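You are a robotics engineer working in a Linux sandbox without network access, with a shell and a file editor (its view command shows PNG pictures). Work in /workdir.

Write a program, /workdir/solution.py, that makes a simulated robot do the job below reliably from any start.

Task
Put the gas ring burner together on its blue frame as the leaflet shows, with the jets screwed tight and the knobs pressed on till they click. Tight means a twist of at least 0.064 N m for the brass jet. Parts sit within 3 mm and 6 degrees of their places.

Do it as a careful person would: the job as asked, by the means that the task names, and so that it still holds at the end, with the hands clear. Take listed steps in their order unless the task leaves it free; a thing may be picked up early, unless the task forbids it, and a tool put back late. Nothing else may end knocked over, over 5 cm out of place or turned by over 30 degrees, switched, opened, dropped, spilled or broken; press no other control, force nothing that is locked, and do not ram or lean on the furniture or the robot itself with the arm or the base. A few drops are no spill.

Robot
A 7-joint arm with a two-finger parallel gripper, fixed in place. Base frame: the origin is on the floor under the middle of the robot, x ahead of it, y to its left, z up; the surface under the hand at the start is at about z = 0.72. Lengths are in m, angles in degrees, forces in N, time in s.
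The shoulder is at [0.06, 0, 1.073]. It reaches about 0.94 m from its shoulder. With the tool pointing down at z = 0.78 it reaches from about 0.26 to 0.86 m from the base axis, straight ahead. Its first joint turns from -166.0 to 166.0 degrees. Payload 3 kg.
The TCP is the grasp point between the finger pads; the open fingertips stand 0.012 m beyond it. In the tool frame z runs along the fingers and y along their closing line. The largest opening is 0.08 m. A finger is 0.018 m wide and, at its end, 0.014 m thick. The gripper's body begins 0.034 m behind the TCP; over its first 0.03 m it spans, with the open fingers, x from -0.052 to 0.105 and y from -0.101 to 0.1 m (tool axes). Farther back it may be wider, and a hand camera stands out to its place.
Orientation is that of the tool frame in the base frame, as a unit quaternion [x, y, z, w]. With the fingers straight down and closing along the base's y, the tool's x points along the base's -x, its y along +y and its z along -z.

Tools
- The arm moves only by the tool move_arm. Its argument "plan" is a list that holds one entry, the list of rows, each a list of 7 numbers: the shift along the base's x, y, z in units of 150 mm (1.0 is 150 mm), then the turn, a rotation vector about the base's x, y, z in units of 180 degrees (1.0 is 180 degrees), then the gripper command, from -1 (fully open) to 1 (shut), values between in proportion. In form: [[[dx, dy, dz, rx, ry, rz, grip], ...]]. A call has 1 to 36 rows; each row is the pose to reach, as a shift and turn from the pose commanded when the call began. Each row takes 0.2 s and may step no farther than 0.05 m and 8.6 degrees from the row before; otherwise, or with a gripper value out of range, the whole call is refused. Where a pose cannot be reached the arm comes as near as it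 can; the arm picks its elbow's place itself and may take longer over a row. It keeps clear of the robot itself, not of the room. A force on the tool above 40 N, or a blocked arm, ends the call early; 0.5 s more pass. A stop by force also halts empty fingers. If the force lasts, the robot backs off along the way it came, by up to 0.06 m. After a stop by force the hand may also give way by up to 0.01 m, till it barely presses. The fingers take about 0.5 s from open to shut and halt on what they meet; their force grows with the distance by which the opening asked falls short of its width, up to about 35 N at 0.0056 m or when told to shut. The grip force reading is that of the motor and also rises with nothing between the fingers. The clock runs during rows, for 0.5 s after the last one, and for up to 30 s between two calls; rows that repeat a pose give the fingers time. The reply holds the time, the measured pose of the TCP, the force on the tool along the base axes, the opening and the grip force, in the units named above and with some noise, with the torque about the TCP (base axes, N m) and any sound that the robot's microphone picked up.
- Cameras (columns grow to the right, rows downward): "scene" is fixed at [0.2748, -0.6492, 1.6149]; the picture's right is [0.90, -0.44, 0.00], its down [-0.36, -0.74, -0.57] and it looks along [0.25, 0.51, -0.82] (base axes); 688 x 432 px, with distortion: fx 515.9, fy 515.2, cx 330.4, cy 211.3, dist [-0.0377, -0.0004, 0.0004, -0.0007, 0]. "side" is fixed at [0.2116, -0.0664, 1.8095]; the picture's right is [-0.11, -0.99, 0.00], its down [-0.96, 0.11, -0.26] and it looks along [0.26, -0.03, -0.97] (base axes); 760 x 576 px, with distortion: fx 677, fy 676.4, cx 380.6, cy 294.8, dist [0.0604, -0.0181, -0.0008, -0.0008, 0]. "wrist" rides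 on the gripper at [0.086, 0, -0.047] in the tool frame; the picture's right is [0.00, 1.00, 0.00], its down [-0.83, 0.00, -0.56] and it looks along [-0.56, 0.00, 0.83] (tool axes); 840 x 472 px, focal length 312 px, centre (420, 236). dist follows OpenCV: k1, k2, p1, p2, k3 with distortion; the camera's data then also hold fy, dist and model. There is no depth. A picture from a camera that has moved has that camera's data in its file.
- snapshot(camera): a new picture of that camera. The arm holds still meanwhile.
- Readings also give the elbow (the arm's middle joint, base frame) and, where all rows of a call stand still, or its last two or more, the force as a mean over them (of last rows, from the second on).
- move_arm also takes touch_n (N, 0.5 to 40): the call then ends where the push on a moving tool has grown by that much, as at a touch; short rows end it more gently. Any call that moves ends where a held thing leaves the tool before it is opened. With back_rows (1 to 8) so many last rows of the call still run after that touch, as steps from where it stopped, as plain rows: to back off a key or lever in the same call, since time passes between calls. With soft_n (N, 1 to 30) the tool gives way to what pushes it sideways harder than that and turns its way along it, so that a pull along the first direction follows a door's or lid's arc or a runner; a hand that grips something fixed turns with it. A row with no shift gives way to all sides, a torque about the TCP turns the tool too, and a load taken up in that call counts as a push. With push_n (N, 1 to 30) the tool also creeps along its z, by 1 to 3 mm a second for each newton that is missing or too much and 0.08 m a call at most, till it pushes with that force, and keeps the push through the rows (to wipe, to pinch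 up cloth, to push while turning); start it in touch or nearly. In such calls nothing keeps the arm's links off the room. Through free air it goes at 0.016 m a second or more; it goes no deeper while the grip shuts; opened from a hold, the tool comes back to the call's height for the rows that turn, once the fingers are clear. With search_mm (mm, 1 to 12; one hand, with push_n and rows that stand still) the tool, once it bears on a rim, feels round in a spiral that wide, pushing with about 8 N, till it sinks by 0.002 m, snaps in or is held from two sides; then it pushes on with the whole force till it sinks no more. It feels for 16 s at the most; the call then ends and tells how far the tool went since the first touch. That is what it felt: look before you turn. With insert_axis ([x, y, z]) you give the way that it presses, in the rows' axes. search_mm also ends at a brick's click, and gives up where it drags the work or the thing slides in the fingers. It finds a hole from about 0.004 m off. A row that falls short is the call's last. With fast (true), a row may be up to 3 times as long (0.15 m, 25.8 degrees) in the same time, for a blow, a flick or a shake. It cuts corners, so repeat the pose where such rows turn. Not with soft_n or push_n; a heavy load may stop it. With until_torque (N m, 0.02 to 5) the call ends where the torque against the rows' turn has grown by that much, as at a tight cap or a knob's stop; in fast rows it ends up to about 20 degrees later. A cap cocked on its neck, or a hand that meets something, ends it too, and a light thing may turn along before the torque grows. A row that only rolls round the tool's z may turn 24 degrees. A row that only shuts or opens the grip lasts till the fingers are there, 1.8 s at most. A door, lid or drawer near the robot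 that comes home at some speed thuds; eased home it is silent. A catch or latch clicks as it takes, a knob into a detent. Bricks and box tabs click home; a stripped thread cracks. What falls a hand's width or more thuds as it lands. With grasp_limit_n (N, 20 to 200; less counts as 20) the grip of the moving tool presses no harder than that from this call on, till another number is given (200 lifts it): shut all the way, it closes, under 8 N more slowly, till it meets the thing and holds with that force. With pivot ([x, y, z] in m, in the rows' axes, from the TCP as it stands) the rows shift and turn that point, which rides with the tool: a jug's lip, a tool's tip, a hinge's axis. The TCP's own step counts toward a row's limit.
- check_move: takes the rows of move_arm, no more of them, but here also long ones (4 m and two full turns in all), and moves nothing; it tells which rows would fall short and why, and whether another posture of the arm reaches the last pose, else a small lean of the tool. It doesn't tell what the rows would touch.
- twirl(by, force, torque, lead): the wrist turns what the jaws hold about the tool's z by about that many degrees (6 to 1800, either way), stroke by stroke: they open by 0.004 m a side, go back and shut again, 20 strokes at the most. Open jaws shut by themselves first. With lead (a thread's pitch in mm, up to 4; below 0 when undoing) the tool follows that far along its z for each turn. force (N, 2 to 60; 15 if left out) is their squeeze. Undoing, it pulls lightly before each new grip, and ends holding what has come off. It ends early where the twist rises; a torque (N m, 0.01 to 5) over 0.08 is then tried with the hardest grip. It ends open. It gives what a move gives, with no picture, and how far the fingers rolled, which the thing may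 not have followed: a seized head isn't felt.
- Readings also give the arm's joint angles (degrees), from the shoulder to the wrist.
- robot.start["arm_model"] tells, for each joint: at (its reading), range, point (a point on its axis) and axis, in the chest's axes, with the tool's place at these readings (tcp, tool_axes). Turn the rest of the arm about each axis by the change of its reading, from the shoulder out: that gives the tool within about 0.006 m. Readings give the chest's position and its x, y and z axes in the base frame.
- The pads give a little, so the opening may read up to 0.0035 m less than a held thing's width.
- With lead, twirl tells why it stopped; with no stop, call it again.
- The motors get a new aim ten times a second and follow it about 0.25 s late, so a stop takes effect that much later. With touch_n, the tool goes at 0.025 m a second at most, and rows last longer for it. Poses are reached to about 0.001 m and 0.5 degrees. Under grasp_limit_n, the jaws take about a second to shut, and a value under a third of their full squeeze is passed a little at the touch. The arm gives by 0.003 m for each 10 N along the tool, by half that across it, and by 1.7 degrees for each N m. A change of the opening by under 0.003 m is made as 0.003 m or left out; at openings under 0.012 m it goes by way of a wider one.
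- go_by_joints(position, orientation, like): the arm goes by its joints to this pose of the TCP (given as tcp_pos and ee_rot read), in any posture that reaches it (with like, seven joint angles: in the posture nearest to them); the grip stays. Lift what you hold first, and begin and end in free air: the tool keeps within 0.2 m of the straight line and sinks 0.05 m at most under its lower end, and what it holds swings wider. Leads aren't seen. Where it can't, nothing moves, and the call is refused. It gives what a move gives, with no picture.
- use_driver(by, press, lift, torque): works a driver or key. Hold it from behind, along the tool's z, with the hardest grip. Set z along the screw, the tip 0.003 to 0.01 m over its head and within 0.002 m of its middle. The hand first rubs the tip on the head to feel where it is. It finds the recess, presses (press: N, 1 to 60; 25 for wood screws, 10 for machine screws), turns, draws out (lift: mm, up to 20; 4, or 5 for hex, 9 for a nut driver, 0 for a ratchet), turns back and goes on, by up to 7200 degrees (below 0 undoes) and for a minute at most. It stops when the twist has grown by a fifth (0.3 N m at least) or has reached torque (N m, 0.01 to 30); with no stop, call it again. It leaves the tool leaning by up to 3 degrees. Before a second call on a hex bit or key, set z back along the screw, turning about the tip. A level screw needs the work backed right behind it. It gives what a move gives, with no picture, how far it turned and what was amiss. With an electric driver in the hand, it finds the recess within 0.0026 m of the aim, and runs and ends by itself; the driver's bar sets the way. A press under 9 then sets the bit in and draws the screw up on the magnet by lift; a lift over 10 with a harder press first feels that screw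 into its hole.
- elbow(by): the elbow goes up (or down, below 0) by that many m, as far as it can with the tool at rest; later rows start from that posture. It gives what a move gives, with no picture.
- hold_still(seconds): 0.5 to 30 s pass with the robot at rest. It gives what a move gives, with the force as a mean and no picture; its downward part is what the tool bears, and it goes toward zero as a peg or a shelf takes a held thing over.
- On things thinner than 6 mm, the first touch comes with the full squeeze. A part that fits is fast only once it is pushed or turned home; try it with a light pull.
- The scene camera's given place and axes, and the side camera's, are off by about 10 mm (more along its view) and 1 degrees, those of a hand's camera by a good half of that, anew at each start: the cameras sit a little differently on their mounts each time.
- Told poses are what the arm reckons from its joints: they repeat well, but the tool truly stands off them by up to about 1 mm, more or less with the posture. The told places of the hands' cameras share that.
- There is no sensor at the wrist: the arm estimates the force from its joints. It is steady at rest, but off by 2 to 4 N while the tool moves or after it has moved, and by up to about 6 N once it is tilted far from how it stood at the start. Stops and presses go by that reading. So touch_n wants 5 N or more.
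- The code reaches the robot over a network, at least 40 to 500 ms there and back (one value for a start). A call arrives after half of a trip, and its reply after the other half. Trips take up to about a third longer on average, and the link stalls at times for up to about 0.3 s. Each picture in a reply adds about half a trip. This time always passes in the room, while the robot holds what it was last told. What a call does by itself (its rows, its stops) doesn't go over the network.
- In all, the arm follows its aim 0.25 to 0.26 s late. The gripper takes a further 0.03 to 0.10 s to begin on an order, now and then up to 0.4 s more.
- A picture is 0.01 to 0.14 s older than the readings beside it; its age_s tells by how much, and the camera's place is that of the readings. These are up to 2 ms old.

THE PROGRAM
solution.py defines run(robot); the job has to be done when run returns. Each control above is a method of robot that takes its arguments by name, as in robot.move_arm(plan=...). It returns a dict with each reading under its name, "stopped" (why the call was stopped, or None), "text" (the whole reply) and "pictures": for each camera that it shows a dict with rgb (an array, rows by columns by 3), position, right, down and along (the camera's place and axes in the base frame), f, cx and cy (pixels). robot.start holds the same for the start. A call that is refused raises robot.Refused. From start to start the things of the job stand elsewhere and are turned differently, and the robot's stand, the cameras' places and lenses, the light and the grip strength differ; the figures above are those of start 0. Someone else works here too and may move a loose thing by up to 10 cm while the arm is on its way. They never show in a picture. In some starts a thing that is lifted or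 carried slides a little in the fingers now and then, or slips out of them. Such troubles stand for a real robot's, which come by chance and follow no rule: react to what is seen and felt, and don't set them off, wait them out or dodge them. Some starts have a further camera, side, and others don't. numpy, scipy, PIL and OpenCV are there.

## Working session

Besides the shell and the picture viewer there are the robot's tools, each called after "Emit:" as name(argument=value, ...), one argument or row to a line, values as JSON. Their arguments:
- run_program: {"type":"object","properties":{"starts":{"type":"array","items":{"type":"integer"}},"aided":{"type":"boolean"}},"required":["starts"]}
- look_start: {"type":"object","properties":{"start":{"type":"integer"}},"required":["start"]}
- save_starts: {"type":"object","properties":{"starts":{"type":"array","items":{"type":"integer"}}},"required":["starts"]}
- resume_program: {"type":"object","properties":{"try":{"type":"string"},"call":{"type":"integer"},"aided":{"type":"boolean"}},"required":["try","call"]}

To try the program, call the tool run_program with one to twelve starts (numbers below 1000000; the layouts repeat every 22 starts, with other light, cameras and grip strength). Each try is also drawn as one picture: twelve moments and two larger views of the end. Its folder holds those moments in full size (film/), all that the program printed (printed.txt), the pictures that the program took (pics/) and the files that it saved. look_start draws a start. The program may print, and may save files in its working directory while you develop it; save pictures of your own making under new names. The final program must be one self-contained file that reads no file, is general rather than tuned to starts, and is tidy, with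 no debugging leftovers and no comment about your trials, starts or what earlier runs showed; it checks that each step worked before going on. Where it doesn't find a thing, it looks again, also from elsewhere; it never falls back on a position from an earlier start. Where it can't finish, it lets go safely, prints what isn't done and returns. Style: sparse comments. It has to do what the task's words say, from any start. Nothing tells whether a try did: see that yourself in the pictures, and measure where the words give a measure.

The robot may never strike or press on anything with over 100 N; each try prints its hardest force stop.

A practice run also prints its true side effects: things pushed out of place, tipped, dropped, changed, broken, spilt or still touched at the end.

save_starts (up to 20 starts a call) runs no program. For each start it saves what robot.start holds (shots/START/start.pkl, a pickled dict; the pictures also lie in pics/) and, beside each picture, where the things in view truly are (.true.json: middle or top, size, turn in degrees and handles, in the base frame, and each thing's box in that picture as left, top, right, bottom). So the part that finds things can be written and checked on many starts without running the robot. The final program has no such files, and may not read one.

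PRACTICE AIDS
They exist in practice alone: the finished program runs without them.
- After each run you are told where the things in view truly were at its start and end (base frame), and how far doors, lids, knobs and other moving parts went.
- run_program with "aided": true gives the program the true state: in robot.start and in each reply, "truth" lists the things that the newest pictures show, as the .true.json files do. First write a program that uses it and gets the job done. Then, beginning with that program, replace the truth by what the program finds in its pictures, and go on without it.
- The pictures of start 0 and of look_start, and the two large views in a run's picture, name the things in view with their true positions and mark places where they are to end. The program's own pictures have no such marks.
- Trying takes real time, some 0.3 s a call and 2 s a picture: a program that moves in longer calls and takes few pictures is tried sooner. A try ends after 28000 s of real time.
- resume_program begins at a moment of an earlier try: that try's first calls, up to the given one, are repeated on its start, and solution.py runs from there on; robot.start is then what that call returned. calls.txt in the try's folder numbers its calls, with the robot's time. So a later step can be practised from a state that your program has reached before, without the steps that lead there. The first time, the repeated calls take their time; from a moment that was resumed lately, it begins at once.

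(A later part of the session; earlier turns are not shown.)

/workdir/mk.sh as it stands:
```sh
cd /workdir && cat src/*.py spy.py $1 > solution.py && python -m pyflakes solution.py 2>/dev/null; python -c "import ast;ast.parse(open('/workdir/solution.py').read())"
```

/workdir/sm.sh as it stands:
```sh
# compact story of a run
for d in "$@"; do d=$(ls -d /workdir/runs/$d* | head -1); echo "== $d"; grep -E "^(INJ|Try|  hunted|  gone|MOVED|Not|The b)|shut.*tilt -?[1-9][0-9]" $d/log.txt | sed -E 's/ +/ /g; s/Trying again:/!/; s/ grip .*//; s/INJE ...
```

```bash
cd /workdir; cat src/j_job.py spy.py inj.py tort.py
```

```text
# ---------------------------------------------------------------- the job

TIGHT = 0.10
HIDDEN_BY = {SLEEVE: RING, RING: LARGE_CROWN, HEAD: SMALL_CROWN}
# A part that is held by its rim would tip if it were rubbed into place, so it is tried at spots round about.
TRIES = [Pose([x * MM, y * MM, 0], rz(a)) for x, y, a in
         ((0, 0, 0), (0, 0, 0), (0, 0, 1.2), (0, 0, -1.2), (1.2, 0, 0), (-1.2, 0, 0), (0, 1.2, 0), (0, -1.2, 0))]


class Job(Handler):
    def open_seats(self):
        filled = [t.seat for t in self.bench.mounted()]
        return [seat for seat in SEATS if seat not in filled]

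    def views_round(self, spot, distance):
        return [self.view_of(spot, distance, turn, tilt, 0.08) for turn, tilt in ((-65, 0), (0, 22), (65, 0))]

    def hunt(self, kind, views):
        """Takes a close look wherever the pictures hint at a missing part; True if it is found."""
        bench = self.bench
        for hint, _ in Hunt(self.eyes, views, kind).spots(2):
            if DEBUG: print('  hint', kind.name, np.round(hint, 3), '%.1f' % _)
            hunt = Hunt(self.eyes, self.views_round(hint, 0.17 + kind.radius), kind)
            for spot, _ in hunt.spots(2, hint):
                thing = hunt.identify(spot)
                if thing:
                    bench.things.append(thing)
                    self.claim_seat(thing)
                    self.eyes.track_leaflet(hunt.views)
                    self.take_stock(hunt.views)
                    return True
        return False

    def claim_seat(self, thing):
        """A part may be found on its seat."""
        frame = self.bench.frame.pose
        for seat in self.open_seats():
            off = (frame * seat.pose).inv() * thing.pose
            if seat.kind is thing.kind and norm(off.p[:2]) < 2.5 * MM and abs(off.p[2]) < 0.6 * seat.entry and off.lean < 8:
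                turn = min(seat.turns, key=lambda a: abs(wrap(a - off.yaw)))
                thing.pose, thing.seat = frame * seat.pose * Pose(R=rz(turn)), seat

    def find_parts(self, views=()):
        """Searches the pictures, then looks again from more and more places, till no part is missing."""
        bench, near, self.lost_at = self.bench, self.lost_at, None

        def looks():
            if views:
                Search(self.eyes, views).run()
                yield views
            if near is not None:
                around = self.views_round(near, 0.28)
                self.take_stock(around)
                yield around
            for shift, turn in (((0, 0), 0), ((-70, 60), 50), ((40, -50), -50)):
                yield self.survey(shift, turn) + [self.view_of(bench.origin([-0.15, 0, 0]), 0.34, turn, 15)]

        for more in looks():
            for kind in BY_SIZE:
                while bench.lacks(kind) and self.hunt(kind, more):
                    pass
            if not bench.missing():
                return

    def mounting_plan(self, thing, seat):
        bench = self.bench
        if thing.pose.lean > 10:
            return None
        poses = [bench.frame.pose * seat.pose * Pose(R=rz(a)) for a in seat.turns]

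        def goals(grasp):
            return sorted([(bench.twist(p * grasp.hand), p) for p in poses], key=lambda g: g[0])

        return bench.plan(thing, mounting_grasps(thing.kind), goals)

    def fetch(self, seats):
        """Takes up a part for one of the seats; gives that seat and the part's pose on it, in the frame's axes."""
        bench, kind = self.bench, seats[0].kind
        for _ in range(10):
            things = sorted(bench.loose(kind), key=lambda t: (t.pose.lean > 10, norm(t.middle - bench.chain.shoulder)))
            if not things:
                raise Trouble(f"no {kind.name} is to be seen")
            on_top = [t for t in bench.loose() if t.foot[2] > bench.top + 0.012 and t.kind is not kind]
            for seat, thing in itertools.product(seats, [] if on_top else things):
                if self.mounting_plan(thing, seat):
                    if kind is RING:
                        self.find_bosses(thing)
                    return seat, bench.frame.pose.inv() * self.pick(thing, lambda part: self.mounting_plan(part, seat))
            self.set_down(self.pick(self.next_to_move(on_top or things), self.moving_plan))
        raise Trouble(f"the {kind.name} cannot be brought to hand")

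    def find_bosses(self, ring):
        views = [self.view_of(ring.middle, 0.2, turn, -15, 0.08) for turn in (-50, 0, 50)]
        fit = self.eyes.settle(ring, views)
        if DEBUG: print('  ring', '%.2f' % fit.share, self.arm.robot.versus(RING, fit.pose, views[0]))
        if not fit.sound:
            raise self.lose(ring)
        ring.pose = fit.pose

    def above(self, goal):
        """How far the held part is over its goal."""
        return (self.arm.pose * self.bench.in_hand).p[2] - goal.p[2]

    def feel_in(self, force, width):
        self.arm.rows([(np.zeros(3), np.zeros(3))] * 3, push_n=force, search_mm=width, insert_axis=[0, 0, -1])
        if DEBUG: self.arm.robot.show('search')

    def insert(self, seat, place, offset):
        """Lowers the held part onto its seat; True if it went in."""
        arm, bench, eyes = self.arm, self.bench, self.eyes
        self.travel((bench.frame.pose * place * bench.in_hand.inv()).raised(seat.entry + 0.012))
        view = eyes.look()
        self.check_grip(view)
        eyes.track_frame([view])
        goal = bench.frame.pose * place
        hand = goal * offset * bench.in_hand.inv()
        if bench.room(hand, self.width + 3 * MM) < 0.5 * MM or bench.posture(hand) is None:
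            raise Trouble(f"the {seat.kind.name} sits badly in the fingers")
        home = {JET: 6 * MM, KNOB: 7 * MM}.get(seat.kind, 1.6 * MM)
        if arm.line(hand.raised(seat.entry + 0.004)):
            arm.line(hand.raised(-0.003), step=0.004, touch_n=7, settle=1)
        if DEBUG: print('  down %.1f' % (self.above(goal) / MM), bool(arm.stopped), arm.force)
        if self.above(goal) > home and self.holding() and seat.kind not in (RING, LARGE_CROWN):
            self.feel_in(10, 3)
            if DEBUG: print('  felt %.1f' % (self.above(goal) / MM), np.round((arm.pose.p - hand.p) / MM, 1))
        if not self.holding():
            raise Trouble(f"the {seat.kind.name} has slipped out")
        if self.above(goal) < home:
            return True
        arm.line(Pose(np.r_[arm.pose.p[:2], hand.p[2] + seat.entry + 0.012], hand.R), step=0.01)
        return False

    def stroke(self, jet):
        """Where the hand starts its strokes on a jet, and how far each may turn with room to spare."""
        bench, centre = self.bench, jet.pose([0, 0, 0.0155])
        rooms = {yaw: bench.room(Pose(centre, tool(yaw)), 0.025, [jet]) for yaw in range(0, 360, 5)}
        ways = []
        for yaw, angle in itertools.product(rooms, (120, 60)):
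            hand = Pose(centre, tool(yaw))
            q = bench.posture(hand)
            spare = -1 if q is None else bench.chain.range[6, 1] - q[6] - angle
            room, wider = (min(rooms[a % 360] for a in range(yaw - angle - more, yaw + more + 1, 5)) for more in (5, 20))
            if spare > 4 and room > 1 * MM:
                merit = min(room / MM, 6) + 3 * (wider > MM) + angle / 40 - abs(spare - 70) / 100
                ways.append((merit, hand, angle))
        if not ways:
            raise Trouble("there is no room to turn the jet")
        return max(ways, key=lambda way: way[0])[1:]

    def screw(self, jet):
        """Turns a jet that stands on its stud till it is tight."""
        arm, eyes = self.arm, self.eyes
        hand, angle = self.stroke(jet)
        if DEBUG: print('  stroke', angle, 'from %.0f' % (heading(hand.R[:, 1]) - 90))
        self.travel(hand.raised(0.025), 0.024)
        free, tight, rolled = self.descend(hand), False, 0
        while free and not tight and rolled < 1900:
            arm.take(arm.robot.twirl(by=angle, force=20, torque=TIGHT, lead=1.0))
            if DEBUG: print('   tw', arm.reply.get('fingers rolled'), arm.reply.get('strokes'), '%.0f' % wrap(heading(arm.pose.R[:, 1]) - heading(hand.R[:, 1])), np.round((arm.pose.p - hand.p) / MM, 1), arm.stopped or '')
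            arm.grip = 1 - max(arm.opening, 0.0226) / 0.04
            tight, rolled = "torque asked" in (arm.stopped or ""), rolled + angle
            free = arm.line(hand)
        arm.shift(0.04 * UP, step=0.015)
        view = eyes.look()
        eyes.track_frame([view])
        if rolled >= 1900 and not tight:
            raise self.lose(jet)
        if not tight or not eyes.on_seat(jet, [view]):
            raise Trouble("the jet is not screwed home")

    def press(self, knob):
        """Presses a knob home with the shut fingers."""
        arm, clicks = self.arm, self.arm.clicks
        hands = [Pose(knob.pose([0, 0, KNOB.height + 0.012]), tool(self.bearing(knob.middle) + turn)) for turn in (0, 45, -45, 90)]
        hand = max(hands, key=lambda h: self.bench.access(h, 0.006, [knob]))
        self.travel(hand.raised(0.02), 0.006)
        arm.line(hand.raised(-0.02), step=0.003, touch_n=38)
        arm.line(hand.raised(0.05))
        if arm.clicks == clicks:
            raise Trouble("the knob has not clicked")

    def mount(self, seats):
        arm, bench = self.arm, self.bench
        seat, place = self.fetch(seats)
        thing, kind, clicks = bench.held, seat.kind, arm.clicks
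        if not any(self.insert(seat, place, offset) for offset in TRIES[:None if kind in (RING, LARGE_CROWN) else 2]):
            raise Trouble(f"the {kind.name} does not go in")
        if kind is KNOB and arm.clicks == clicks:
            self.feel_in(30, 2)
        self.release(0.04 if kind is JET else 0.06)
        thing.pose, thing.seat = bench.frame.pose * place, seat
        self.finish(thing, arm.clicks > clicks)

    def finish(self, thing, clicked=False):
        """Makes sure that a part just put on is on its seat, and fastens it if it is of that kind."""
        eyes, proud = self.eyes, {JET: 4.5, KNOB: 2}.get(thing.kind, 0)
        view = eyes.look()
        eyes.track_frame([view])
        if not eyes.on_seat(thing, [view], proud) and not eyes.on_seat(thing, self.views_of_work(), proud):
            raise self.lose(thing)
        if thing.kind is JET:
            self.screw(thing)
        if thing.kind is KNOB and not clicked:
            self.press(thing)
        thing.done = True

    def views_of_work(self):
        middle = self.bench.frame.pose([-0.03, 0, 0.05])
        return [self.view_of(middle, 0.25, turn, 10, 0.08) for turn in (40, -40)]

    def look_over(self):
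        """Checks the frame's place, and that the parts in sight that merely rest on it are still there."""
        bench, eyes, views = self.bench, self.eyes, self.views_of_work()
        if not eyes.track_frame(views) and not any(t.kind is RING for t in bench.mounted()):
            bench.move_frame(self.find_frame(views)[0].pose)
            views = self.views_of_work()
            eyes.track_frame(views)
        kinds = {t.kind for t in bench.mounted()}
        for thing in bench.mounted():
            if thing.kind not in (JET, KNOB) and HIDDEN_BY.get(thing.kind) not in kinds and not eyes.on_seat(thing, views):
                raise self.lose(thing)

    def clear_up(self):
        """Gets back to an empty hand and a known bench."""
        arm, bench = self.arm, self.bench
        if self.holding():
            self.put_aside()
        elif bench.held:
            dropped, bench.held = bench.held, None
            self.lose(dropped, near=np.r_[arm.pose.p[:2], bench.top + 0.02])
        if bench.missing():
            self.find_parts()
        if self.setbacks > 1:
            self.look_over()
        for thing in bench.mounted():
            if not thing.done:
                self.finish(thing)

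    def assemble(self):
        for _ in range(len(SEATS) + 25):
            try:
                if self.setbacks:
                    self.clear_up()
                seats = self.open_seats()
                if not seats:
                    return self.look_over()
                if DEBUG: print('[%.0f s, call %d] %s' % (self.arm.reply['clock'], self.arm.robot.n, seats[0].kind.name)); self.arm.robot.keep(self)
                self.mount([seat for seat in seats if seat.kind is seats[0].kind])
                self.setbacks = 0
            except (Trouble, self.arm.robot.Refused) as trouble:
                self.setbacks += 1
                if self.setbacks > 7:
                    raise
                print("Trying again:", trouble)
        raise Trouble("too much has gone wrong")

    def let_go(self):
        """Leaves what is held on the worktop, or else as low as it will go, and lifts the hand clear."""
        arm = self.arm
        with contextlib.suppress(Trouble, arm.robot.Refused):
            if self.holding():
                self.put_aside()
        if self.holding():
            arm.line(Pose(np.r_[arm.pose.p[:2], self.bench.top], arm.pose.R), touch_n=7)
            self.release()
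        arm.shift(0.08 * UP)


def run(robot):
    if DEBUG: robot = Spy(robot)
    job = Job(robot)
    try:
        views = job.get_bearings()
        if DEBUG: robot.note(job)
        job.find_parts(views)
        job.assemble()
        print("The burner is assembled.")
    except (Trouble, robot.Refused) as trouble:
        job.let_go()
        done = [thing.seat for thing in job.bench.mounted() if thing.done]
        print(f"Not finished, as {trouble}. Still to do:", ", ".join(seat.kind.name for seat in SEATS if seat not in done))
    finally:
        if DEBUG: robot.save()


import json
np.set_printoptions(precision=4, suppress=True, linewidth=220)
NAMES = {'air sleeve': SLEEVE, 'outer burner ring': RING, 'inner burner head': HEAD, 'large brass crown': LARGE_CROWN, 'small brass crown': SMALL_CROWN, 'pan support': SUPPORT, 'brass jet': JET, 'red valve knob': KNOB}
import builtins
LOG = open('log.txt', 'w')
def print(*a):
    builtins.print(*a, file=LOG); LOG.flush()
    if not str(a[0]).startswith((' ', '[', 'MOUNT', 'FRAME', 'LEAFLET')): builtins.print(*a)


class Spy:
    def __init__(self, robot):
        self.r, self.start, self.Refused = robot, robot.start, robot.Refused
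        self.n, self.log, self.last, self.truth, self.truths = 0, {}, robot.start, list(robot.start.get('truth') or []), {}
        self.log[0] = [self.last['tcp_pos'], self.last['ee_rot'], self.last['opening']]
        self.texts = open('texts.txt', 'w'); self.pic = 0; self.job = self.was = None; self.states = {}

    def __getattr__(self, name):
        def call(**kw):
            d = getattr(self.r, name)(**kw); self.n += 1
            if 'tcp_pos' in d: self.last = d
            if d.get('truth'): self.moved(d['truth']); self.truth = d['truth']
            self.texts.write('#%d %s %s\n   %s\n' % (self.n, name, {k: (len(v[0]) if k == 'plan' else v) for k, v in kw.items()}, ' | '.join(l for l in d['text'].split('\n') if not l.startswith(('chest', 'elbow', 'joints allow')))[:900])); self.texts.flush()
            if self.odd(d, ('stopped', 'fingers rolled', 'strokes', 'mean force')) and name not in ('snapshot', 'elbow'): print('  ~%d' % self.n, self.odd(d, ('stopped', 'mean force')))
            if name == 'snapshot':
                self.log[self.n] = [self.last['tcp_pos'], self.last['ee_rot'], self.last['opening']]; self.truths[self.n] = d.get('truth'); self.pic = self.n
            return d
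        return call

    def moved(self, new):
        held = self.job.bench.held if self.job else None
        for b in new:
            old = [a for a in self.truth if a['name'] == b['name']]
            if old and min(norm(np.subtract(a['centre'], b['centre'])) for a in old) > .004 and NAMES.get(b['name']) is not (held.kind if held else None) and NAMES.get(b['name']) is not self.was:
                print('MOVED #%d' % self.n, b['name'], [a['centre'] for a in old if min(norm(np.subtract(a['centre'], c['centre'])) for c in new) > .004], '->', b['centre'], b['tilt'])
        self.was = held.kind if held else None

    def odd(self, d, more=()):
        return [l for l in d['text'].split('\n') if l and not l.startswith(('clock', 'tcp_pos', 'ee_rot', 'ft_force', 'moment', 'opening', 'grip_force', 'joint angles', 'elbow', 'chest', 'joints allow') + more)]

    def show(self, tag):
        d = self.last
        print('  %s #%d' % (tag, self.n), 'F', d['ft_force'], 'op', d['opening'], self.odd(d))

    def note(self, job):
        self.job = job
        print('MOUNT', [*job.eyes.mount.p.tolist(), *rotvec(job.eyes.mount.R).tolist()])
        print('FRAME', [*job.bench.frame.pose.p.tolist(), job.bench.frame.pose.yaw])
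        L = job.bench.things[1].pose
        print('LEAFLET', [*L.p.tolist(), L.yaw])

    def versus(self, kind, pose, view):
        c = pose([-.018, 0, .04]) if kind is SUPPORT else pose([0, 0, kind.height / 2])
        ts = [t for t in self.truth if NAMES.get(t['name']) is kind]
        if not ts: return 'pic %d' % self.pic
        t = min(ts, key=lambda t: norm(t['centre'] - c)); d = (t['centre'] - c) / MM
        R = rz(heading(view.hand.R[:, 1]) - 90)
        y = {RING: wrap(t['yaw'] + 90 - pose.yaw, 180), SUPPORT: wrap(t['yaw'] - pose.yaw)}.get(kind)
        return 'pic %d TRUE %s tilt %d/%.0f' % (self.pic, np.round(d @ R, 1), t['tilt'], pose.lean) + ('' if y is None else ' yaw %.0f' % y)

    def keep(self, job):
        b = job.bench; L = lambda p: [p.p.tolist(), p.R.tolist()]
        self.states[self.n] = dict(mount=L(job.eyes.mount), origin=L(b.origin), things=[[t.kind.name, L(t.pose), t.seat and SEATS.index(t.seat), t.done] for t in b.things])
        json.dump(self.states, open('states.json', 'w'))

    def save(self):
        json.dump(self.log, open('hands.json', 'w')); json.dump(self.truths, open('truths.json', 'w'))


# dev only: drop parts on purpose
TORT = False
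_travel = Job.travel
def _dropping(self, goal, opening=None):
    arm, bench = self.arm, self.bench
    if not hasattr(self, 'rng'):
        self.rng = np.random.default_rng(int(arm.robot.start['pictures']['wrist']['rgb'].sum()) + SALT); self.left = dict(PLAN)
    rng = self.rng
    if bench.held and self.holding() and not (TORT and bench.held.pose.p.any()) and self.left.get(bench.held.kind.name, 0) > 0 and bench.held.pose.lean < 10 and not self.setbacks:
        path = bench.route(goal, opening, roundabout=True)
        if path:
            self.left[bench.held.kind.name] -= 1
            k = int(rng.uniform(*SPAN) * len(path)); R = arm.pose
            if k and not arm.follow(path[:k], settle=0): raise Trouble("real slip")
            if rng.uniform() < NASTY:
                h = arm.pose.raised(0.03); g = Pose(h.p, tool(heading(h.R[:, 1]) - 90, rng.choice([-28, 50, 64])))
                if bench.posture(g) is not None and bench.room(g, 0.08, load=True) > 0.01: arm.follow(between(arm.pose, h) + between(h, g)); path = [arm.pose] * (k + 4)
            o = arm.pose; rows = [[*((p.p - o.p) / .15), *(rotvec(p.R @ o.R.T) / 180), 1 - min(.08, self.width + .015) / .04] for p in (path + [path[-1]] * 4)[k:k + 3]]
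            arm.take(arm.robot.move_arm(plan=[[[float(x) for x in r] for r in rows]])); arm.jaws(0)
            print('INJECTED drop of', bench.held.kind.name, 'call', arm.robot.n, np.round(o.p, 3))
            raise Trouble('dropped')
    _travel(self, goal, opening)
Job.travel = _dropping


# dev only: drop and recover, without mounting
def _assemble(self):
    K = {s.kind.name: s for s in SEATS}
    for name, n in PLAN.items():
        for _ in range(3 * n + 3):
            try:
                if self.setbacks: self.clear_up()
                print('[%.0f s, call %d] %s' % (self.arm.reply['clock'], self.arm.robot.n, name)); self.arm.robot.keep(self)
                b = self.bench; keep = b.loose(K[name].kind)
                fallen = [t for t in keep if t.pose.lean > 10]
                if fallen:
                    self.set_down(self.pick(self.next_to_move(fallen), self.moving_plan)); self.setbacks = 0; continue
                seat, place = self.fetch([K[name]]); self.setbacks = 0
                if getattr(self, 'left', PLAN)[name] == 0:
                    self.put_aside(); break
                b.held.pose = Pose()
                self.travel((b.frame.pose * place * b.in_hand.inv()).raised(seat.entry + 0.012))
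            except (Trouble, self.arm.robot.Refused) as trouble:
                self.setbacks += 1; print('Trying again:', trouble)
                if self.setbacks > 3: break
Job.assemble = _assemble
```

```bash
cd /workdir; cat src/f_eyes.py src/f4_hunt.py
```

```text
# ---------------------------------------------------------------- measuring with the wrist camera

# The end that has holes (True for the top), the share of the radius that they lie within, their size and darkness.
PITS = {KNOB: (False, 0.4, 9, 0.15), SMALL_CROWN: (True, 0.72, 3, 0.06)}


def nudge(x):
    return Pose(x[:3], rot(x[3:6]))


class Eyes:
    def __init__(self, arm, bench):
        self.arm, self.bench = arm, bench
        self.mount = CAMERA

    def look(self):
        return self.wrist_view(self.arm.robot.snapshot(camera="wrist"))

    def wrist_view(self, reply):
        view = View(reply["pictures"]["wrist"], opening=self.arm.opening)
        view.hand = Pose(self.arm.pose.p, view.told.R @ CAMERA.R.T)
        view.cam = view.hand * self.mount
        return view

    def find_pads(self, view):
        """A first estimate of the camera's seat, from the dark pads on the light fingers."""
        h = view.opening / MM / 2
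        dark = np.vstack([block([9], [h + 2, h + 5, h + 8], [-4, 0, 4, 8]), block([-6, 0, 6], [h + 3, h + 6.5], [-6.3])])
        light = np.vstack([block([9.2], [h + 10.5, h + 12.5], [-4, 0, 4]), block([-6, 0, 6], [h + 9.5], [-8.5])])
        steps = np.arange(-24, 25, 1.5)
        shifts = block(steps, steps[6:-6], steps)
        level = np.log(view.channel("light") + 0.03)
        dark, light = (view.sample(level, view.project(np.vstack([p, p * [1, -1, 1]]) - shifts[:, None], CAMERA))
                       for p in (dark, light))
        shift = shifts[np.argmax(light.mean(axis=1) - dark.mean(axis=1) - dark.std(axis=1))]
        fit = Fit(lambda x: [(view, CAMERA * nudge(x), [pad_outline(view.opening)], [])],
                  [*CAMERA.R.T @ shift, 0, 0, 0], [0.01] * 3 + [0.7] * 3, (5, 3, 2, 2))
        if fit.share > 0.6:
            self.mount = CAMERA * nudge(fit.x)
        return fit.share > 0.6

    def covers(self, view, thing=None):
        """Solids that may hide some of a thing: the fingers, what they hold and what stands before it."""
        bench, out = self.bench, []
        if view.hand is not None:
            out += [view.hand(c) for c in finger_covers(view.opening)]
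            if bench.held and bench.held is not thing:
                out += [(view.hand * bench.in_hand)(h) for h in bench.held.kind.hulls]
        if thing is None or thing is bench.held:
            return out
        eye = view.cam.p
        for other in bench.things:
            if other in (thing, bench.held) or other.kind in (FRAME, RACK, LEAFLET):
                continue
            for solid in other.hulls():
                ahead = ((solid - eye) @ view.cam.R[:, 2]).min() > 0.02
                before = norm((solid.mean(axis=0) - eye)[:2]) < norm((thing.middle - eye)[:2])
                above = solid[:, 2].min() > thing.middle[2] - 2 * MM
                alike = other.kind.outlines[0].channel == thing.kind.outlines[0].channel
                if ahead and (before or above or alike or thing.kind in (FRAME, RACK, LEAFLET)) \
                        and norm(other.middle - thing.middle) < 0.1 + thing.kind.radius + other.kind.radius:
                    out.append(solid)
        return out

    def calibrate(self, views, pad_views):
        """Fits the camera's seat on the hand and the frame's place together."""
        frame, mount = self.bench.frame, self.mount
        covers = [self.covers(v, frame) for v in views]

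        def scene(x):
            seat, pose = mount * nudge(x), stand(x[6:], x[9])
            outlines = [o.moved(pose) for o in FRAME.outlines]
            return [(v, v.hand * seat, outlines, c) for v, c in zip(views, covers)] + \
                   [(v, seat, [pad_outline(v.opening)], []) for v in pad_views]

        fit = Fit(scene, [0] * 6 + [*frame.pose.p[:2], frame.pose.yaw, self.bench.top],
                  [0.003] * 3 + [1] * 3 + [0.005, 0.005, 2, 0.001], (8, 6, 4, 3, 2, 2))
        if fit.share > 0.6:
            self.mount = mount * nudge(fit.x)
            frame.pose = self.bench.origin = stand(fit.x[6:], fit.x[9])
        return fit

    def measure(self, thing, views, guess=None, spread=(4, 4, 0, 0, 0, 10), reaches=(10, 6, 4, 2, 2),
                outlines=None):
        """Fits a thing's pose; `spread` is the doubt in mm and degrees, along and about the base's axes."""
        guess = guess or thing.pose
        outlines = outlines or thing.kind.looks(guess)
        middle = guess([0, 0, thing.kind.height / 2])
        covers = [self.covers(v, thing) for v in views]

        def place(x):
            return Pose(middle) * nudge(x) * Pose(-middle) * guess

        def scene(x):
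            moved = [o.moved(place(x)) for o in outlines]
            return [(v, v.cam, moved, c) for v, c in zip(views, covers)]

        fit = Fit(scene, np.zeros(6), np.multiply(spread, [MM] * 3 + [1] * 3), reaches)
        fit.pose = place(fit.x)
        return fit

    def track_frame(self, views):
        """The frame stands loose, and creeps as it is worked on. True if it was seen."""
        frame = self.bench.frame
        near, far = (self.measure(frame, views, spread=(mm, mm, 0, 0, 0, mm / 3), reaches=reaches)
                     for mm, reaches in ((0.5, (3, 2, 2)), (4, (12, 8, 5, 3, 2, 2))))
        fit = far if far.count > 60 and far.quality > near.quality + 0.05 else near
        if DEBUG: print('  frame', *['%s %.2f/%.2f %d' % (np.round(f.x[[0, 1, 5]] * [1e3, 1e3, 1], 2), f.share, f.error, f.count) for f in (near, far)], 'FAR' if fit is far else '')
        if fit.sound:
            self.bench.move_frame(fit.pose)
        return fit.sound

    def on_seat(self, thing, views, proud=0.0):
        """Whether the pictures show a part where it belongs, or up to `proud` mm higher."""
        jet = thing.kind is JET
        guesses = [thing.pose.raised(proud / 2 * MM) * Pose(R=rz(a)) for a in ((0, 20, 40) if jet else (0,))]
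        fit = max((self.measure(thing, views, guess, (0.7, 0.7, 1.5 + proud / 2, 0, 0, 15 * jet), (7, 4, 3, 2), thing.kind.mounted)
                   for guess in guesses), key=lambda f: f.quality)
        if DEBUG: print('  placed', thing.kind.name, np.round(fit.x[:3] / MM, 1), '%.2f %d' % (fit.share, fit.count), self.arm.robot.versus(thing.kind, thing.pose, views[0]))
        return fit.share > 0.5 and fit.count >= 12 and norm(fit.x[:3]) < (2.5 + proud / 2) * MM

    def measure_held(self, view, along, across, turn):
        """Fits how the held part sits between the pads; it may have sunk by about `along` mm."""
        bench = self.bench
        outlines, covers = bench.held.kind.looks(view.hand * bench.in_hand), finger_covers(view.opening)
        plumb = Pose(R=ry(-np.degrees(np.arcsin(view.hand.R[2, 0]))))

        def place(x):
            return plumb * nudge(x) * plumb.inv() * bench.in_hand

        def scene(x):
            return [(view, self.mount, [o.moved(place(x)) for o in outlines], covers)]

        fit = Fit(scene, np.zeros(6), [across * MM, 0.2 * MM, along * MM, turn / 5, turn, 0.5], (14, 9, 6, 4, 2, 2))
        fit.pose = place(fit.x)
        return fit

    def sight(self, view, thing):
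        """How large a thing is in a picture, counting only what is not hidden."""
        pts = thing.pose(thing.kind.points[::3])
        if ((pts - view.cam.p) @ view.cam.R[:, 2]).min() < 0.02:
            return 0.0
        uv = view.project(pts)
        seen = view.inside(uv)
        for cover in self.covers(view, thing) if seen.any() else []:
            seen &= outside_by(hull(view.project(cover)), uv) > 0
        return float(seen.mean() > 0.35) * seen.mean() / norm(thing.middle - view.cam.p)

    def settle(self, thing, views, guesses=None, doubt=6, turn=True):
        """The best fit of a thing that rests near one of the guessed poses."""
        kind = thing.kind
        sights = [self.sight(v, thing) for v in views]
        views = [views[k] for k in np.argsort(sights)[:-5:-1] if sights[k] > 0]
        if not views:
            return Fit(lambda x: [], [0], [0])
        reach = float(np.clip(doubt * MM * views[0].focal[0] / norm(thing.middle - views[0].cam.p), 4, 14))
        reaches = reach, max(3, 0.6 * reach), 3, 2, 2
        fits = []
        for guess in guesses or [thing.pose]:
            turns = kind in (JET, SUPPORT, RACK) or 20 < guess.lean < 160
            fits.append(self.measure(thing, views, guess, (doubt, doubt, 0, 0, 0, 20 * turns), reaches))
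        best = max(fits, key=lambda f: f.quality)
        if kind is RING and best.sound and turn:
            best = self.measure(thing, views, self.turn_bosses(best.pose, views), (2, 2, 0, 0, 0, 3), (3, 2, 2))
        return best

    def turn_bosses(self, pose, views):
        """The ring's pose, turned to where its two bosses darken the gap under it."""
        turns = np.arange(0, 180, 2.0)
        rims = np.vstack([lathe((15.2, 1.5), at=(0, y), n=48) for y in (-63, 63)])
        pts = np.array([pose(rims @ rz(a).T) for a in turns])
        total = count = 0
        for view in views:
            uv = view.project(pts)
            body = blot(view, [pose(h) for h in hoop(45.5, 80.5, (8.5, 24), 32)] + self.covers(view, self.bench.held))
            seen = view.inside(uv) & (view.sample(body, uv) == 0)
            if seen.sum() > 50:
                level = view.sample(tint(view, "level"), uv)
                total = total + ((level - np.median(level[seen])) * seen).sum(axis=1)
                count = count + seen.sum(axis=1)
        score = total / (count + 10 + 0 * turns)
        if DEBUG: k = np.argmin(score); print('  bosses', turns[k], '%.2f next %.2f n %d' % (score[k], score[abs(wrap(turns - turns[k], 180)) > 25].min(), count[k]))
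        return pose * Pose(R=rz(turns[np.argmin(score)]))

    def find_leaflet(self, views):
        """The leaflet stands somewhere behind the frame; till it is found, all that room is kept clear of."""
        bench = self.bench
        leaflet = bench.all(LEAFLET)[0]
        fits = [self.measure(leaflet, views, bench.origin * Pose([0.132, y, 0]), (12, 12, 0, 0, 0, 3), (16, 8, 4, 2))
                for y in np.arange(-0.16, 0.161, 0.016)]
        best = max(fits, key=lambda f: f.share)
        if DEBUG: print('  leaflet', np.round(sorted(f.share for f in fits)[::-4], 2))
        if best.share > 0.6:
            leaflet.pose = best.pose
            bench.things = [t for t in bench.things if t.kind is not LEAFLET or t is leaflet]

    def track_leaflet(self, views):
        leaflets = self.bench.all(LEAFLET)
        fit = self.measure(leaflets[0], views, None, (5, 5, 0, 0, 0, 1.5))
        if len(leaflets) == 1 and fit.share > 0.75 and fit.count > 100:
            leaflets[0].pose = fit.pose

    def right_way(self, thing, views):
        """The pose of a knob or small crown, end for end if need be: only the holes in one end tell which is its top."""
        kind, pose, sights = thing.kind, thing.pose, []
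        for view, top in itertools.product(views if kind in PITS else (), (True, False)):
            way = view.cam.p - pose([0, 0, top * kind.height])
            facing = (2 * top - 1) * way @ pose.R[:, 2] / norm(way)
            if facing > 0.35 and norm(way) < 0.27 and self.sight(view, thing) * norm(way) > 0.75:
                sights.append((facing / norm(way), view, top))
        if not sights:
            return pose
        (_, view, top), (on_top, within, size, depth) = max(sights, key=lambda s: s[0]), PITS[kind]
        x, y = np.meshgrid(*[np.linspace(-1, 1, 51) * kind.radius] * 2)
        face = view.sample(np.log(view.rgb[..., 0] + 0.03), view.project(pose(np.stack([x, y, 0 * x + top * kind.height], -1))))
        pits = cv2.morphologyEx(cv2.GaussianBlur(face, (0, 0), 0.8), cv2.MORPH_BLACKHAT, disc(size))
        pitted = np.percentile(pits[np.hypot(x, y) < within * kind.radius], 95) > depth
        if DEBUG: print('   pits %.2f top %s' % (np.percentile(pits[np.hypot(x, y) < within * kind.radius], 95), top))
        return pose if pitted == (top == on_top) else end_for_end(kind, pose)


MATERIALS = {JET: "brass", SMALL_CROWN: "brass", LARGE_CROWN: "brass", RACK: "brass", KNOB: "red", SLEEVE: "steel",
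             RING: "dark", HEAD: "dark", SUPPORT: "dark"}
FITTINGS = {"brass": [lathe((10, 22), (10, 37), at=at, n=8) for at in STUDS] + [lathe((10, 30), (10, 47), at=at, n=8) for at in STEMS]
            + [block([-137, -121], [-95, -58], [6, 26])], "red": [], "dark": SOCKET_WALLS, "steel": SOCKET_WALLS}


def disc(radius):
    return cv2.getStructuringElement(cv2.MORPH_ELLIPSE, (2 * radius + 1, 2 * radius + 1))


class Hunt:
    """Finds a part that has been dropped or moved, however it lies."""

    def __init__(self, eyes, views, kind):
        self.eyes, self.bench, self.views, self.kind = eyes, eyes.bench, views, kind
        self.random = np.random.default_rng(int(eyes.arm.reply["clock"]))
        self.signs = [self.evidence(view) for view in views]
        self.body = np.array([self.point_in(solid) for solid in itertools.islice(itertools.cycle(kind.hulls), 96)])

    def point_in(self, solid):
        a, b = self.random.choice(solid, 2)
        return 0.9 * (a + (b - a) * self.random.uniform()) + 0.1 * solid.mean(axis=0)

    def evidence(self, view):
        """1 where a pixel shows the part's material, -1 where it does not, and 0 where it cannot tell."""
        bench, material = self.bench, MATERIALS[self.kind]
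        others = [t for t in bench.things if t.kind is not FRAME]
        confusing = {"steel": ("steel", "dark", None), "dark": ("steel", "dark")}.get(material, [material])
        alike = [h for t in others if MATERIALS.get(t.kind) in confusing for h in t.hulls()]
        alike += [bench.frame.pose(h) for h in FITTINGS[material]] + [bench.origin(h) for h in STRANGERS]
        worktop = bench.origin(block(np.arange(-400, 300, 20), np.arange(-480, 600, 20), [0]))
        unknown = blot(view, alike) | (1 - blot(view, [worktop]))
        unknown = cv2.dilate(unknown, disc(2)) | cv2.dilate(finger_blots([view])[0], disc(6))
        known, share = blot(view, [h for t in others if t.kind is not LEAFLET for h in t.hulls()]), tint(view, material)
        if material == "steel":
            blue = tint(view, "blue")
            edges = cv2.dilate(known | unknown, disc(3)) | cv2.dilate(blot(view, bench.frame.hulls()), disc(5))
            share = cv2.erode(cv2.morphologyEx(share * (1 - edges), cv2.MORPH_CLOSE, disc(13)), disc(2))
            share = np.maximum(share, blot(view, bench.frame.hulls())) * (1 - blue) * (1 - tint(view, "brass"))
        sign = np.maximum(2 * share - 1, np.where(known, -0.3, -1))
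        sign[blot(view, [h for t in bench.all(LEAFLET) for h in t.hulls()]) & (sign > 0.7) > 0] = 0.7
        sign = cv2.GaussianBlur((sign * (1 - unknown)).astype(np.float32), (0, 0), 1.2)
        sign[[0, -1]], sign[:, [0, -1]] = 0, 0
        return sign

    def votes(self, points):
        return sum(view.sample(sign, np.clip(view.project(points), -9, 9999)) for view, sign in zip(self.views, self.signs))

    def spots(self, most, near=None):
        """Points that seem to lie within such a part, the likeliest first."""
        bench, size = self.bench, {JET: 5, SUPPORT: 5}.get(self.kind, 10)
        if near is None:
            chart = Chart(bench.origin, (-405, 300), (-480, 600), 3)
        else:
            chart = Chart(Pose([*near[:2], bench.top]), (-70, 70), (-70, 70), 2)
        heights = np.arange(0.6 * size, 110, 1.2 * size)
        ball = disc(size // chart.cell).astype(np.float32)
        scores = np.array([cv2.filter2D(self.votes(chart.points + h * MM * UP), -1, ball / ball.sum()) - h / 200 for h in heights])
        chart.points[..., 2] += heights[scores.argmax(axis=0)] * MM
        buried = bench.distance(chart.points.reshape(-1, 3)).reshape(scores.shape[1:]) < -3 * MM
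        return chart.peaks(scores.max(axis=0) * ~buried, 0.5, 30 + self.kind.radius / MM, most)

    def patches(self, spot):
        """For each picture that has one, some pixels of the patch of material at a spot, and their scale."""
        for view, sign in zip(self.views, self.signs):
            uv, scale = view.project(spot), norm(spot - view.cam.p) / view.focal[0]
            labels = cv2.connectedComponents(cv2.morphologyEx((sign > 0.3).astype(np.uint8), cv2.MORPH_OPEN, disc(1)))[1]
            label = labels[int(uv[1]), int(uv[0])] if view.inside(uv) else 0
            if label:
                pixels = np.argwhere(labels == label)[:, ::-1]
                pixels = pixels[np.linalg.norm(pixels - uv, axis=1) * scale < 2 * self.kind.radius + self.kind.height]
                yield view, self.random.choice(pixels, 24).astype(np.float32), scale

    def poses(self, spot):
        """Unlike poses in which the part covers its material in all pictures, by climbing from random ones."""
        kind, random, n = self.kind, self.random, 1000 if self.kind is SUPPORT else 240
        middle = self.body.mean(axis=0)
        body, patches = self.body - middle, list(self.patches(spot))

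        def merit(p, R):
            points = body @ R.transpose(0, 2, 1) + p[:, None]
            low = (points[..., 2].min(axis=1) - self.bench.top) / MM
            total = self.votes(points).mean(axis=1) - 0.1 * np.maximum(0, -low) - 0.01 * np.clip(low - 3, 0, 10)
            for view, pixels, scale in patches:
                uv = view.project(points[:, :48]).astype(np.float32)
                gaps = ((uv[..., :1] - pixels[:, 0]) ** 2 + (uv[..., 1:] - pixels[:, 1]) ** 2).min(axis=1)
                total -= ramp(np.sqrt(gaps) * scale, 0.1 * kind.radius, 0.4 * kind.radius).mean(axis=1)
            return total

        level = [np.eye(3), rx(180), LYING, LYING @ rz(180)]
        R = np.array([rz(random.uniform(0, 360)) @ level[k % 4] if k < 0.6 * n else Rotation.from_quat(random.normal(size=4)).as_matrix()
                      for k in range(n)])
        p = spot - np.einsum("nij,nj->ni", R, random.choice(body, n)) * (1 if kind.radius > 0.04 else 0.4)
        score = merit(p, R)
        for k, pace in enumerate(np.geomspace(1, 0.1, 80)):
            angles = random.normal(size=n) * np.where(random.uniform(size=n) < 0.25, 120, 30 * pace)
            R2 = R @ Rotation.from_rotvec(np.eye(3)[random.integers(3, size=n)] * angles[:, None], degrees=True).as_matrix()
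            p2 = p + np.einsum("nij,nj->ni", R - R2, random.choice(body, n))
            p2 += random.normal(size=(n, 3)) * random.uniform(size=(n, 1)) * pace * (0.003 + kind.radius / 6)
            score2 = merit(p2, R2)
            better = score2 > score
            p[better], R[better], score[better] = p2[better], R2[better], score2[better]
            if k in (30, 55):
                keep = np.tile(np.argsort(-score)[:n // 2], 2)
                p, R, score = p[keep], R[keep], score[keep]
        found, (axes, most) = [], ([0, 2], 12) if kind in (SUPPORT, RACK) else ([2], 5)
        for k in np.argsort(-score):
            pose = Pose(p[k] - R[k] @ middle, R[k])
            if len(found) < most and all(norm((pose.R - f.R)[:, axes]) > 0.7 or norm(pose.p - f.p) > 0.03 for f in found):
                found.append(pose)
        return found

    def can_rest(self, pose):
        """Whether the part could stay so: flat on the worktop, or borne by something."""
        kind, bench = self.kind, self.bench
        low = (pose(kind.points)[:, 2].min() - bench.top) / MM
        gaps = bench.distance(pose(np.vstack([self.body, kind.points]))) / MM
        flat = abs(wrap(pose.lean, 90)) < 0.1 or kind is HEAD and abs(pose.lean - 51) < 6
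        upset = kind in (RING, LARGE_CROWN, RACK) and pose.lean > 80
        return low > -2.5 and not upset and (gaps.min() < 3.5 or flat and low < 2.5) and np.mean(gaps[:len(self.body)] < -5) < 0.4

    def identify(self, spot):
        """The part near a spot, or None."""
        eyes, kind, views = self.eyes, self.kind, self.views
        thing, fits, level = Thing(kind, Pose()), [], []
        for pose in self.poses(spot):
            for thing.pose in [pose] + [end_for_end(kind, pose)] * (kind not in (SUPPORT, RACK, SLEEVE)):
                fits.append(eyes.measure(thing, views, None, (4, 4, 4, 12, 12, 15), (8, 6, 4, 3, 2, 2)))
        for fit in sorted(fits, key=lambda f: -f.quality)[:6]:
            thing.pose = levelled(kind, fit.pose, self.bench.top)
            level.append(eyes.settle(thing, views, doubt=3))
        if DEBUG: print('   best share %.2f' % max(f.share for f in fits + level))
        fits = [f for f in fits + level if f.sound and f.count > 30 and self.can_rest(f.pose)
                and self.votes(f.pose(self.body)[None]).mean() > 0.3]
        if not fits:
            return None
        best = max(fits, key=lambda f: f.quality + 0.1 * (f in level))
        thing.pose, thing.tumbled = end_for_end(kind, best.pose) if kind is SLEEVE and best.pose.lean > 100 else best.pose, True
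        thing.pose = eyes.right_way(thing, views)
        if DEBUG: print('  hunted', kind.name, np.round(thing.middle, 3), 'low %.1f' % ((thing.foot[2] - self.bench.top) / MM), '%.2f/%.2f n %d' % (best.share, best.error, best.count), eyes.arm.robot.versus(kind, thing.pose, views[0]))
        return thing
```

View /workdir/start0/pics/000_scene.png

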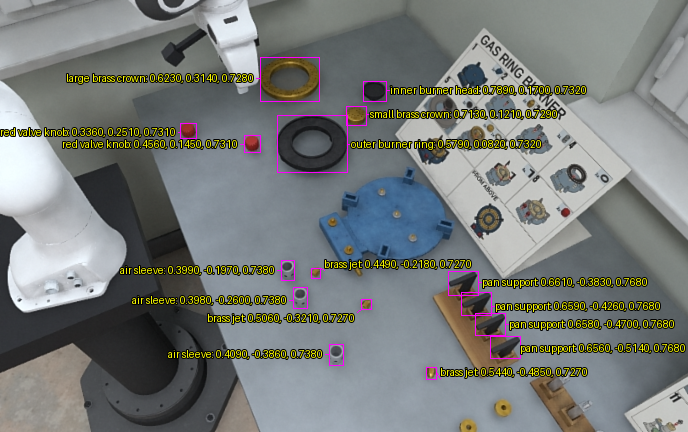

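```bash
cd /workdir; ls runs | tail -12; cat hu.py; cat ed.py; cat p1.py; sh sm.sh 017 | head -70
```

```text
010_start7
010_start8
011_start15
012_start15
012_start7
012_start8
013_start15
014_start15
015_start15
016_start0
017_start1
017_start3
"""offline hunt: python hu.py RUN kind pics...  (bench = last state before the first picture, less the things in 'drop')"""
from ld import *
import time
exec(open('/workdir/spy.py').read().split('import builtins')[0])
exec('class Spy:'+open('/workdir/spy.py').read().split('class Spy:')[1])
KINDS={k.name:k for k in (JET,SLEEVE,RING,HEAD,SMALL_CROWN,LARGE_CROWN,SUPPORT,KNOB,FRAME,RACK,LEAFLET)}
START=pickle.load(open('/workdir/shots/0/start.pkl','rb'))
def rig(r,n,start=START):
    class Rb: pass
    rb=Rb(); rb.start=start; sp=Spy.__new__(Spy); sp.start=start; sp.pic=n; sp.Refused=Exception
    tr=json.load(open(r.d+'/truths.json')); sp.truth=tr.get(str(n)) or []; sp.n=0
    job=Job(sp); st=json.load(open(r.d+'/states.json')); s=st[str(max(int(k) for k in st if int(k)<=n))]
    P=lambda l:Pose(*l); b=job.bench
    job.eyes.mount=P(s['mount']); b.origin=P(s['origin'])
    for name,p,seat,done in s['things']:
        t=Thing(KINDS[name],P(p)); t.seat=None if seat is None else SEATS[seat]; t.done=done; b.things.append(t)
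    b.frame=b.things[0]
    return job
if __name__=='__main__':
    r=Run(sys.argv[1]); kind=[k for n,k in KINDS.items() if sys.argv[2] in n][0]; ns=[int(a) for a in sys.argv[3:]]
    job=rig(r,ns[0]); views=[r.view(n) for n in ns]; b=job.bench
    if kind not in b.missing():
        T=[t for t in job.arm.robot.truth if NAMES.get(t['name']) is kind]
        b.things.remove(max(b.loose(kind),key=lambda t:min(norm(t.middle-a['centre']) for a in T)))
    t0=time.time(); h=Hunt(job.eyes,views,kind); sp=h.spots(4); print([(np.round(a,3),round(s,2)) for a,s in sp],time.time()-t0)
    th=h.identify(sp[0][0]); print(th,time.time()-t0)
    ims=[cv2.cvtColor(((s+1)*127).astype(np.uint8),cv2.COLOR_GRAY2BGR) for s in h.signs]
    mont(ims,'/workdir/v/e.png',3,.5)
    if th: draw(job.eyes.measure(th,views,None,(.1,)*6,(2,)),'/workdir/v/m.png',size=330)
def sub(f,a,b):
    f='/workdir/src/'+f; s=open(f).read(); assert s.count(a)==1,(f,a,s.count(a)); open(f,'w').write(s.replace(a,b))
def cut(f,a,b,new):
    f='/workdir/src/'+f; s=open(f).read(); i=s.index(a); j=s.index(b,i) if b else len(s); open(f,'w').write(s[:i]+new+s[j:])
# offline: plan the whole job on true layouts, with routes
from d1 import *
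import ld
ld.DEBUG=False
def world(n):
    st=pickle.load(open(f'shots/{n}/start.pkl','rb'))
    class R: start=st
    job=Job(R()); b=job.bench
    kinds={k.name:k for k in [*PARTS,RACK,FRAME,LEAFLET]}
    b.things=[Thing(kinds[k],Pose(p,R)) for k,p,R in pickle.load(open(f'v/world{n}.pkl','rb'))]; b.frame=b.things[0]; b.origin=b.frame.pose
    return job,b
def tilt(h): return round(np.degrees(np.arcsin(h.R[2,0])))
def go(job,goal,op,tag):
    b=job.bench; a=job.arm; r=''
    if not b.route(goal,op): r='!via-'+tag if b.route(goal,op,True) else '!NOWAY-'+tag
    a.pose=goal; q=b.posture(goal)
    if q is not None: a.joints=q
    if op: a.opening=op
    return r
def carry(job,t,p,rise):
    b=job.bench; g=p[0]; h=t.pose*g.hand
    stands = [h.shifted(way * far) for far in (0.07, 0.1, 0.14) for way in (-h.R[:, 2], UP)]
    stands = [s for s in stands if b.room(s, g.gap) > 0.005 and b.posture(s) is not None]
    r=go(job,stands[0],g.gap,'stand') if stands else '!nostand'
    r+=go(job,h.withdrawn(.025),g.gap,'down')
    job.arm.pose=h.raised(.03); job.arm.opening=g.width; b.held,b.in_hand=t,g.hand.inv()
    r+=go(job,(p[1]*g.hand).raised(rise),None,'carry'); b.held=None
    job.arm.pose=(p[1]*g.hand).raised(.06); job.arm.opening=g.width+.01
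    return r
def dry(n):
    job,b=world(n); out=[]; t0=time.time()
    while job.open_seats():
        seats=[s for s in job.open_seats() if s.kind is job.open_seats()[0].kind]; kind=seats[0].kind
        for k in range(10):
            things = sorted(b.loose(kind), key=lambda t: (t.pose.lean > 10, norm(t.middle - b.chain.shoulder)))
            if not things: out.append('unseen'); b.things.append(Thing(kind,b.frame.pose*seats[0].pose)); b.things[-1].seat=seats[0]; break
            ps=((s,t,job.mounting_plan(t,s)) for s in seats for t in things); seat,t,p=next((x for x in ps if x[2]),(None,None,None))
            if p:
                r=carry(job,t,p,seat.entry+.012)
                out.append('%s%s%s'%(kind.name.split()[-1][:2],'(%d)'%tilt(t.pose*p[0].hand) if tilt(t.pose*p[0].hand) else '',r)); t.pose,t.seat=p[1],seat
                if kind is JET:
                    try: h,a=job.stroke(t); out[-1]+='/%d'%a+go(job,h.raised(.025),.024,'stroke')
                    except Trouble: out[-1]+='/NOSTROKE'
                break
            try: t=job.next_to_move(things)
            except Trouble: out.append('STUCK '+kind.name+str(b.frame.pose.inv()(things[0].pose.p))); b.things.append(things[0]); things[0].seat=seats[0]; things[0].pose=b.frame.pose*seats[0].pose; break
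            p=job.moving_plan(t); h=t.pose*p[0].hand
            out.append('%s%s%s%d>%d%s'%('' if t.kind is kind else t.kind.name.split()[-1][:2].upper()+':','up' if p[1].lean<35<t.pose.lean else 'mv','*' if p[0].cost>=1 and p[0].gap-p[0].width<.009 else '',tilt(h),tilt(p[1]*p[0].hand),'[%.0f]'%(b.access(h,p[0].gap)/MM) if b.access(h,p[0].gap)<.004 else '')+carry(job,t,p,.02))
            t.pose=at_rest(t.kind,p[1],b.top)
        else: out.append('LOOP'); break
    print(n,'%.0fs'%(time.time()-t0),' '.join(out),flush=True)
if __name__=='__main__':
    for n in sys.argv[1:]: dry(int(n))
== /workdir/runs/017_start1
DROP knob call 29 [0.458 0.06 0.85 ]
 knob [0.49 0.072 0.731] low 0.0 0.90/0.52 pic 42 TRUE [ -7.9 -39.3 116.9] tilt 64/180
 shut 31.1 of 31.0 tilt -25 roll -0
 shut 30.4 of 31.0 tilt -25 roll 0
DROP knob call 81 [0.379 0.354 0.82 ]
 knob [0.379 0.354 0.731] low 0.0 0.94/0.56 pic 93 TRUE [ 1.3 -0.3 -0.1] tilt 0/0
DROP knob call 103 [0.419 0.31 0.82 ]
 knob [0.42 0.309 0.731] low 0.0 0.86/0.61 pic 115 TRUE [ 1.2 -0.6 -0.1] tilt 0/0
DROP inner head call 137 [0.762 0.092 0.881]
 inner head [0.794 0.096 0.746] low 0.2 1.00/0.25 pic 149 TRUE [ 0.8 -0.3 -0.1] tilt 145/145
! the inner head cannot be got at
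 inner head [0.794 0.096 0.746] low 0.3 1.00/0.33 pic 161 TRUE [ 0.8 -0.1 -0.3] tilt 145/145
! the inner head cannot be got at
 inner head [0.794 0.096 0.746] low 0.4 1.00/0.25 pic 177 TRUE [ 1. -0.1 -0.3] tilt 145/145
! the inner head cannot be got at
 inner head [0.794 0.096 0.746] low -0.0 1.00/0.22 pic 193 TRUE [ 0.9 -0.4 0.2] tilt 145/146
DROP air sleeve call 208 [ 0.529 -0.204 0.85 ]
 air sleeve [ 0.601 -0.181 0.733] low 0.0 0.79/0.43 pic 220 TRUE [ 0.7 -0.5 -0.6] tilt 90/90
! the air sleeve cannot be got at
 air sleeve [ 0.602 -0.181 0.733] low 0.0 0.78/0.48 pic 232 TRUE [ 0.6 -0.7 -0.6] tilt 90/90
! the air sleeve cannot be got at
 air sleeve [ 0.602 -0.181 0.733] low 0.0 0.74/0.48 pic 264 TRUE [ 0.6 -0.6 -0.6] tilt 90/90
! the air sleeve cannot be got at
 air sleeve [ 0.601 -0.181 0.733] low 0.0 0.78/0.46 pic 281 TRUE [ 0.5 -0.5 -0.6] tilt 90/90
 shut 14.6 of 15.2 tilt -25 roll 0
 shut 16.2 of 17.1 tilt 30 roll 0
 shut 14.6 of 15.2 tilt -25 roll 0
 shut 14.6 of 15.2 tilt 45 roll 0
! the jet is not where it was
 gone jet [ 0.448 -0.269 0.729] pic 353 TRUE [ 7.7 18.7 -1.6] tilt 90/0
 jet [ 0.332 -0.384 0.727] low 0.0 0.99/0.38 pic 359 TRUE [ 1. -0.6 0.2] tilt 90/90
 jet [ 0.46 -0.284 0.727] low 0.0 1.00/0.36 pic 365 TRUE [ 0.6 -0.2 0.2] tilt 90/90
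 shut 14.6 of 15.2 tilt -25 roll 0
 shut 14.6 of 15.2 tilt 45 roll 0
DROP jet call 400 [ 0.542 -0.166 0.821]
 jet [ 0.545 -0.163 0.729] low 0.0 0.97/0.46 pic 412 TRUE [ 1.3 -0. -0.6] tilt 0/0
DROP jet call 423 [ 0.531 -0.231 0.851]
 jet [ 0.512 -0.231 0.729] low 0.0 1.00/0.34 pic 435 TRUE [ 0.9 0.1 -0.6] tilt 0/0
DROP jet call 446 [ 0.562 -0.176 0.85 ]
 jet [ 0.621 -0.155 0.749] low 22.0 0.99/0.46 pic 458 TRUE [ 1.1 -0.2 0.2] tilt 90/90
 shut 14.6 of 15.2 tilt 45 roll 0
DROP pan support call 498 [ 0.606 -0.179 0.88 ]
 pan support [ 0.607 -0.213 0.759] low 7.6 0.89/0.32 pic 511 TRUE [ 1.3 0.1 -1. ] tilt 54/54 yaw -0
DROP pan support call 535 [0.445 0.162 0.85 ]
 pan support [0.379 0.158 0.724] low 0.0 0.98/0.36 pic 548 TRUE [ 0.2 -0.5 0.1] tilt 90/90 yaw -0
 shut 19.1 of 20.0 tilt 15 roll 0
 shut 19.4 of 20.0 tilt 45 roll 0
MOVED #584 brass jet [[0.545, -0.164, 0.728]] -> [0.532, -0.165, 0.728] 0
DROP pan support call 585 [ 0.505 -0.233 0.85 ]
 gone jet [ 0.545 -0.162 0.729] pic 591 TRUE [ 1.2 -13.2 -0.6] tilt 0/0
 pan support [ 0.522 -0.216 0.724] low 0.0 0.95/0.36 pic 597 TRUE [1. 0. 0.1] tilt 90/90 yaw -0
 jet [ 0.532 -0.164 0.729] low 0.0 0.71/0.54 pic 603 TRUE [ 0.6 -0.2 -0.6] tilt 0/0
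 shut 19.4 of 20.0 tilt -15 roll 0
 shut 19.4 of 20.0 tilt 45 roll 0
The burner is assembled.
```

```bash
cd /workdir; sh mk.sh; tail -5 solution.py | cut -c1-150
```

```text
        self.states[self.n] = dict(mount=L(job.eyes.mount), origin=L(b.origin), things=[[t.kind.name, L(t.pose), t.seat and SEATS.index(t.seat), t.don
        json.dump(self.states, open('states.json', 'w'))

    def save(self):
        json.dump(self.log, open('hands.json', 'w')); json.dump(self.truths, open('truths.json', 'w'))
```

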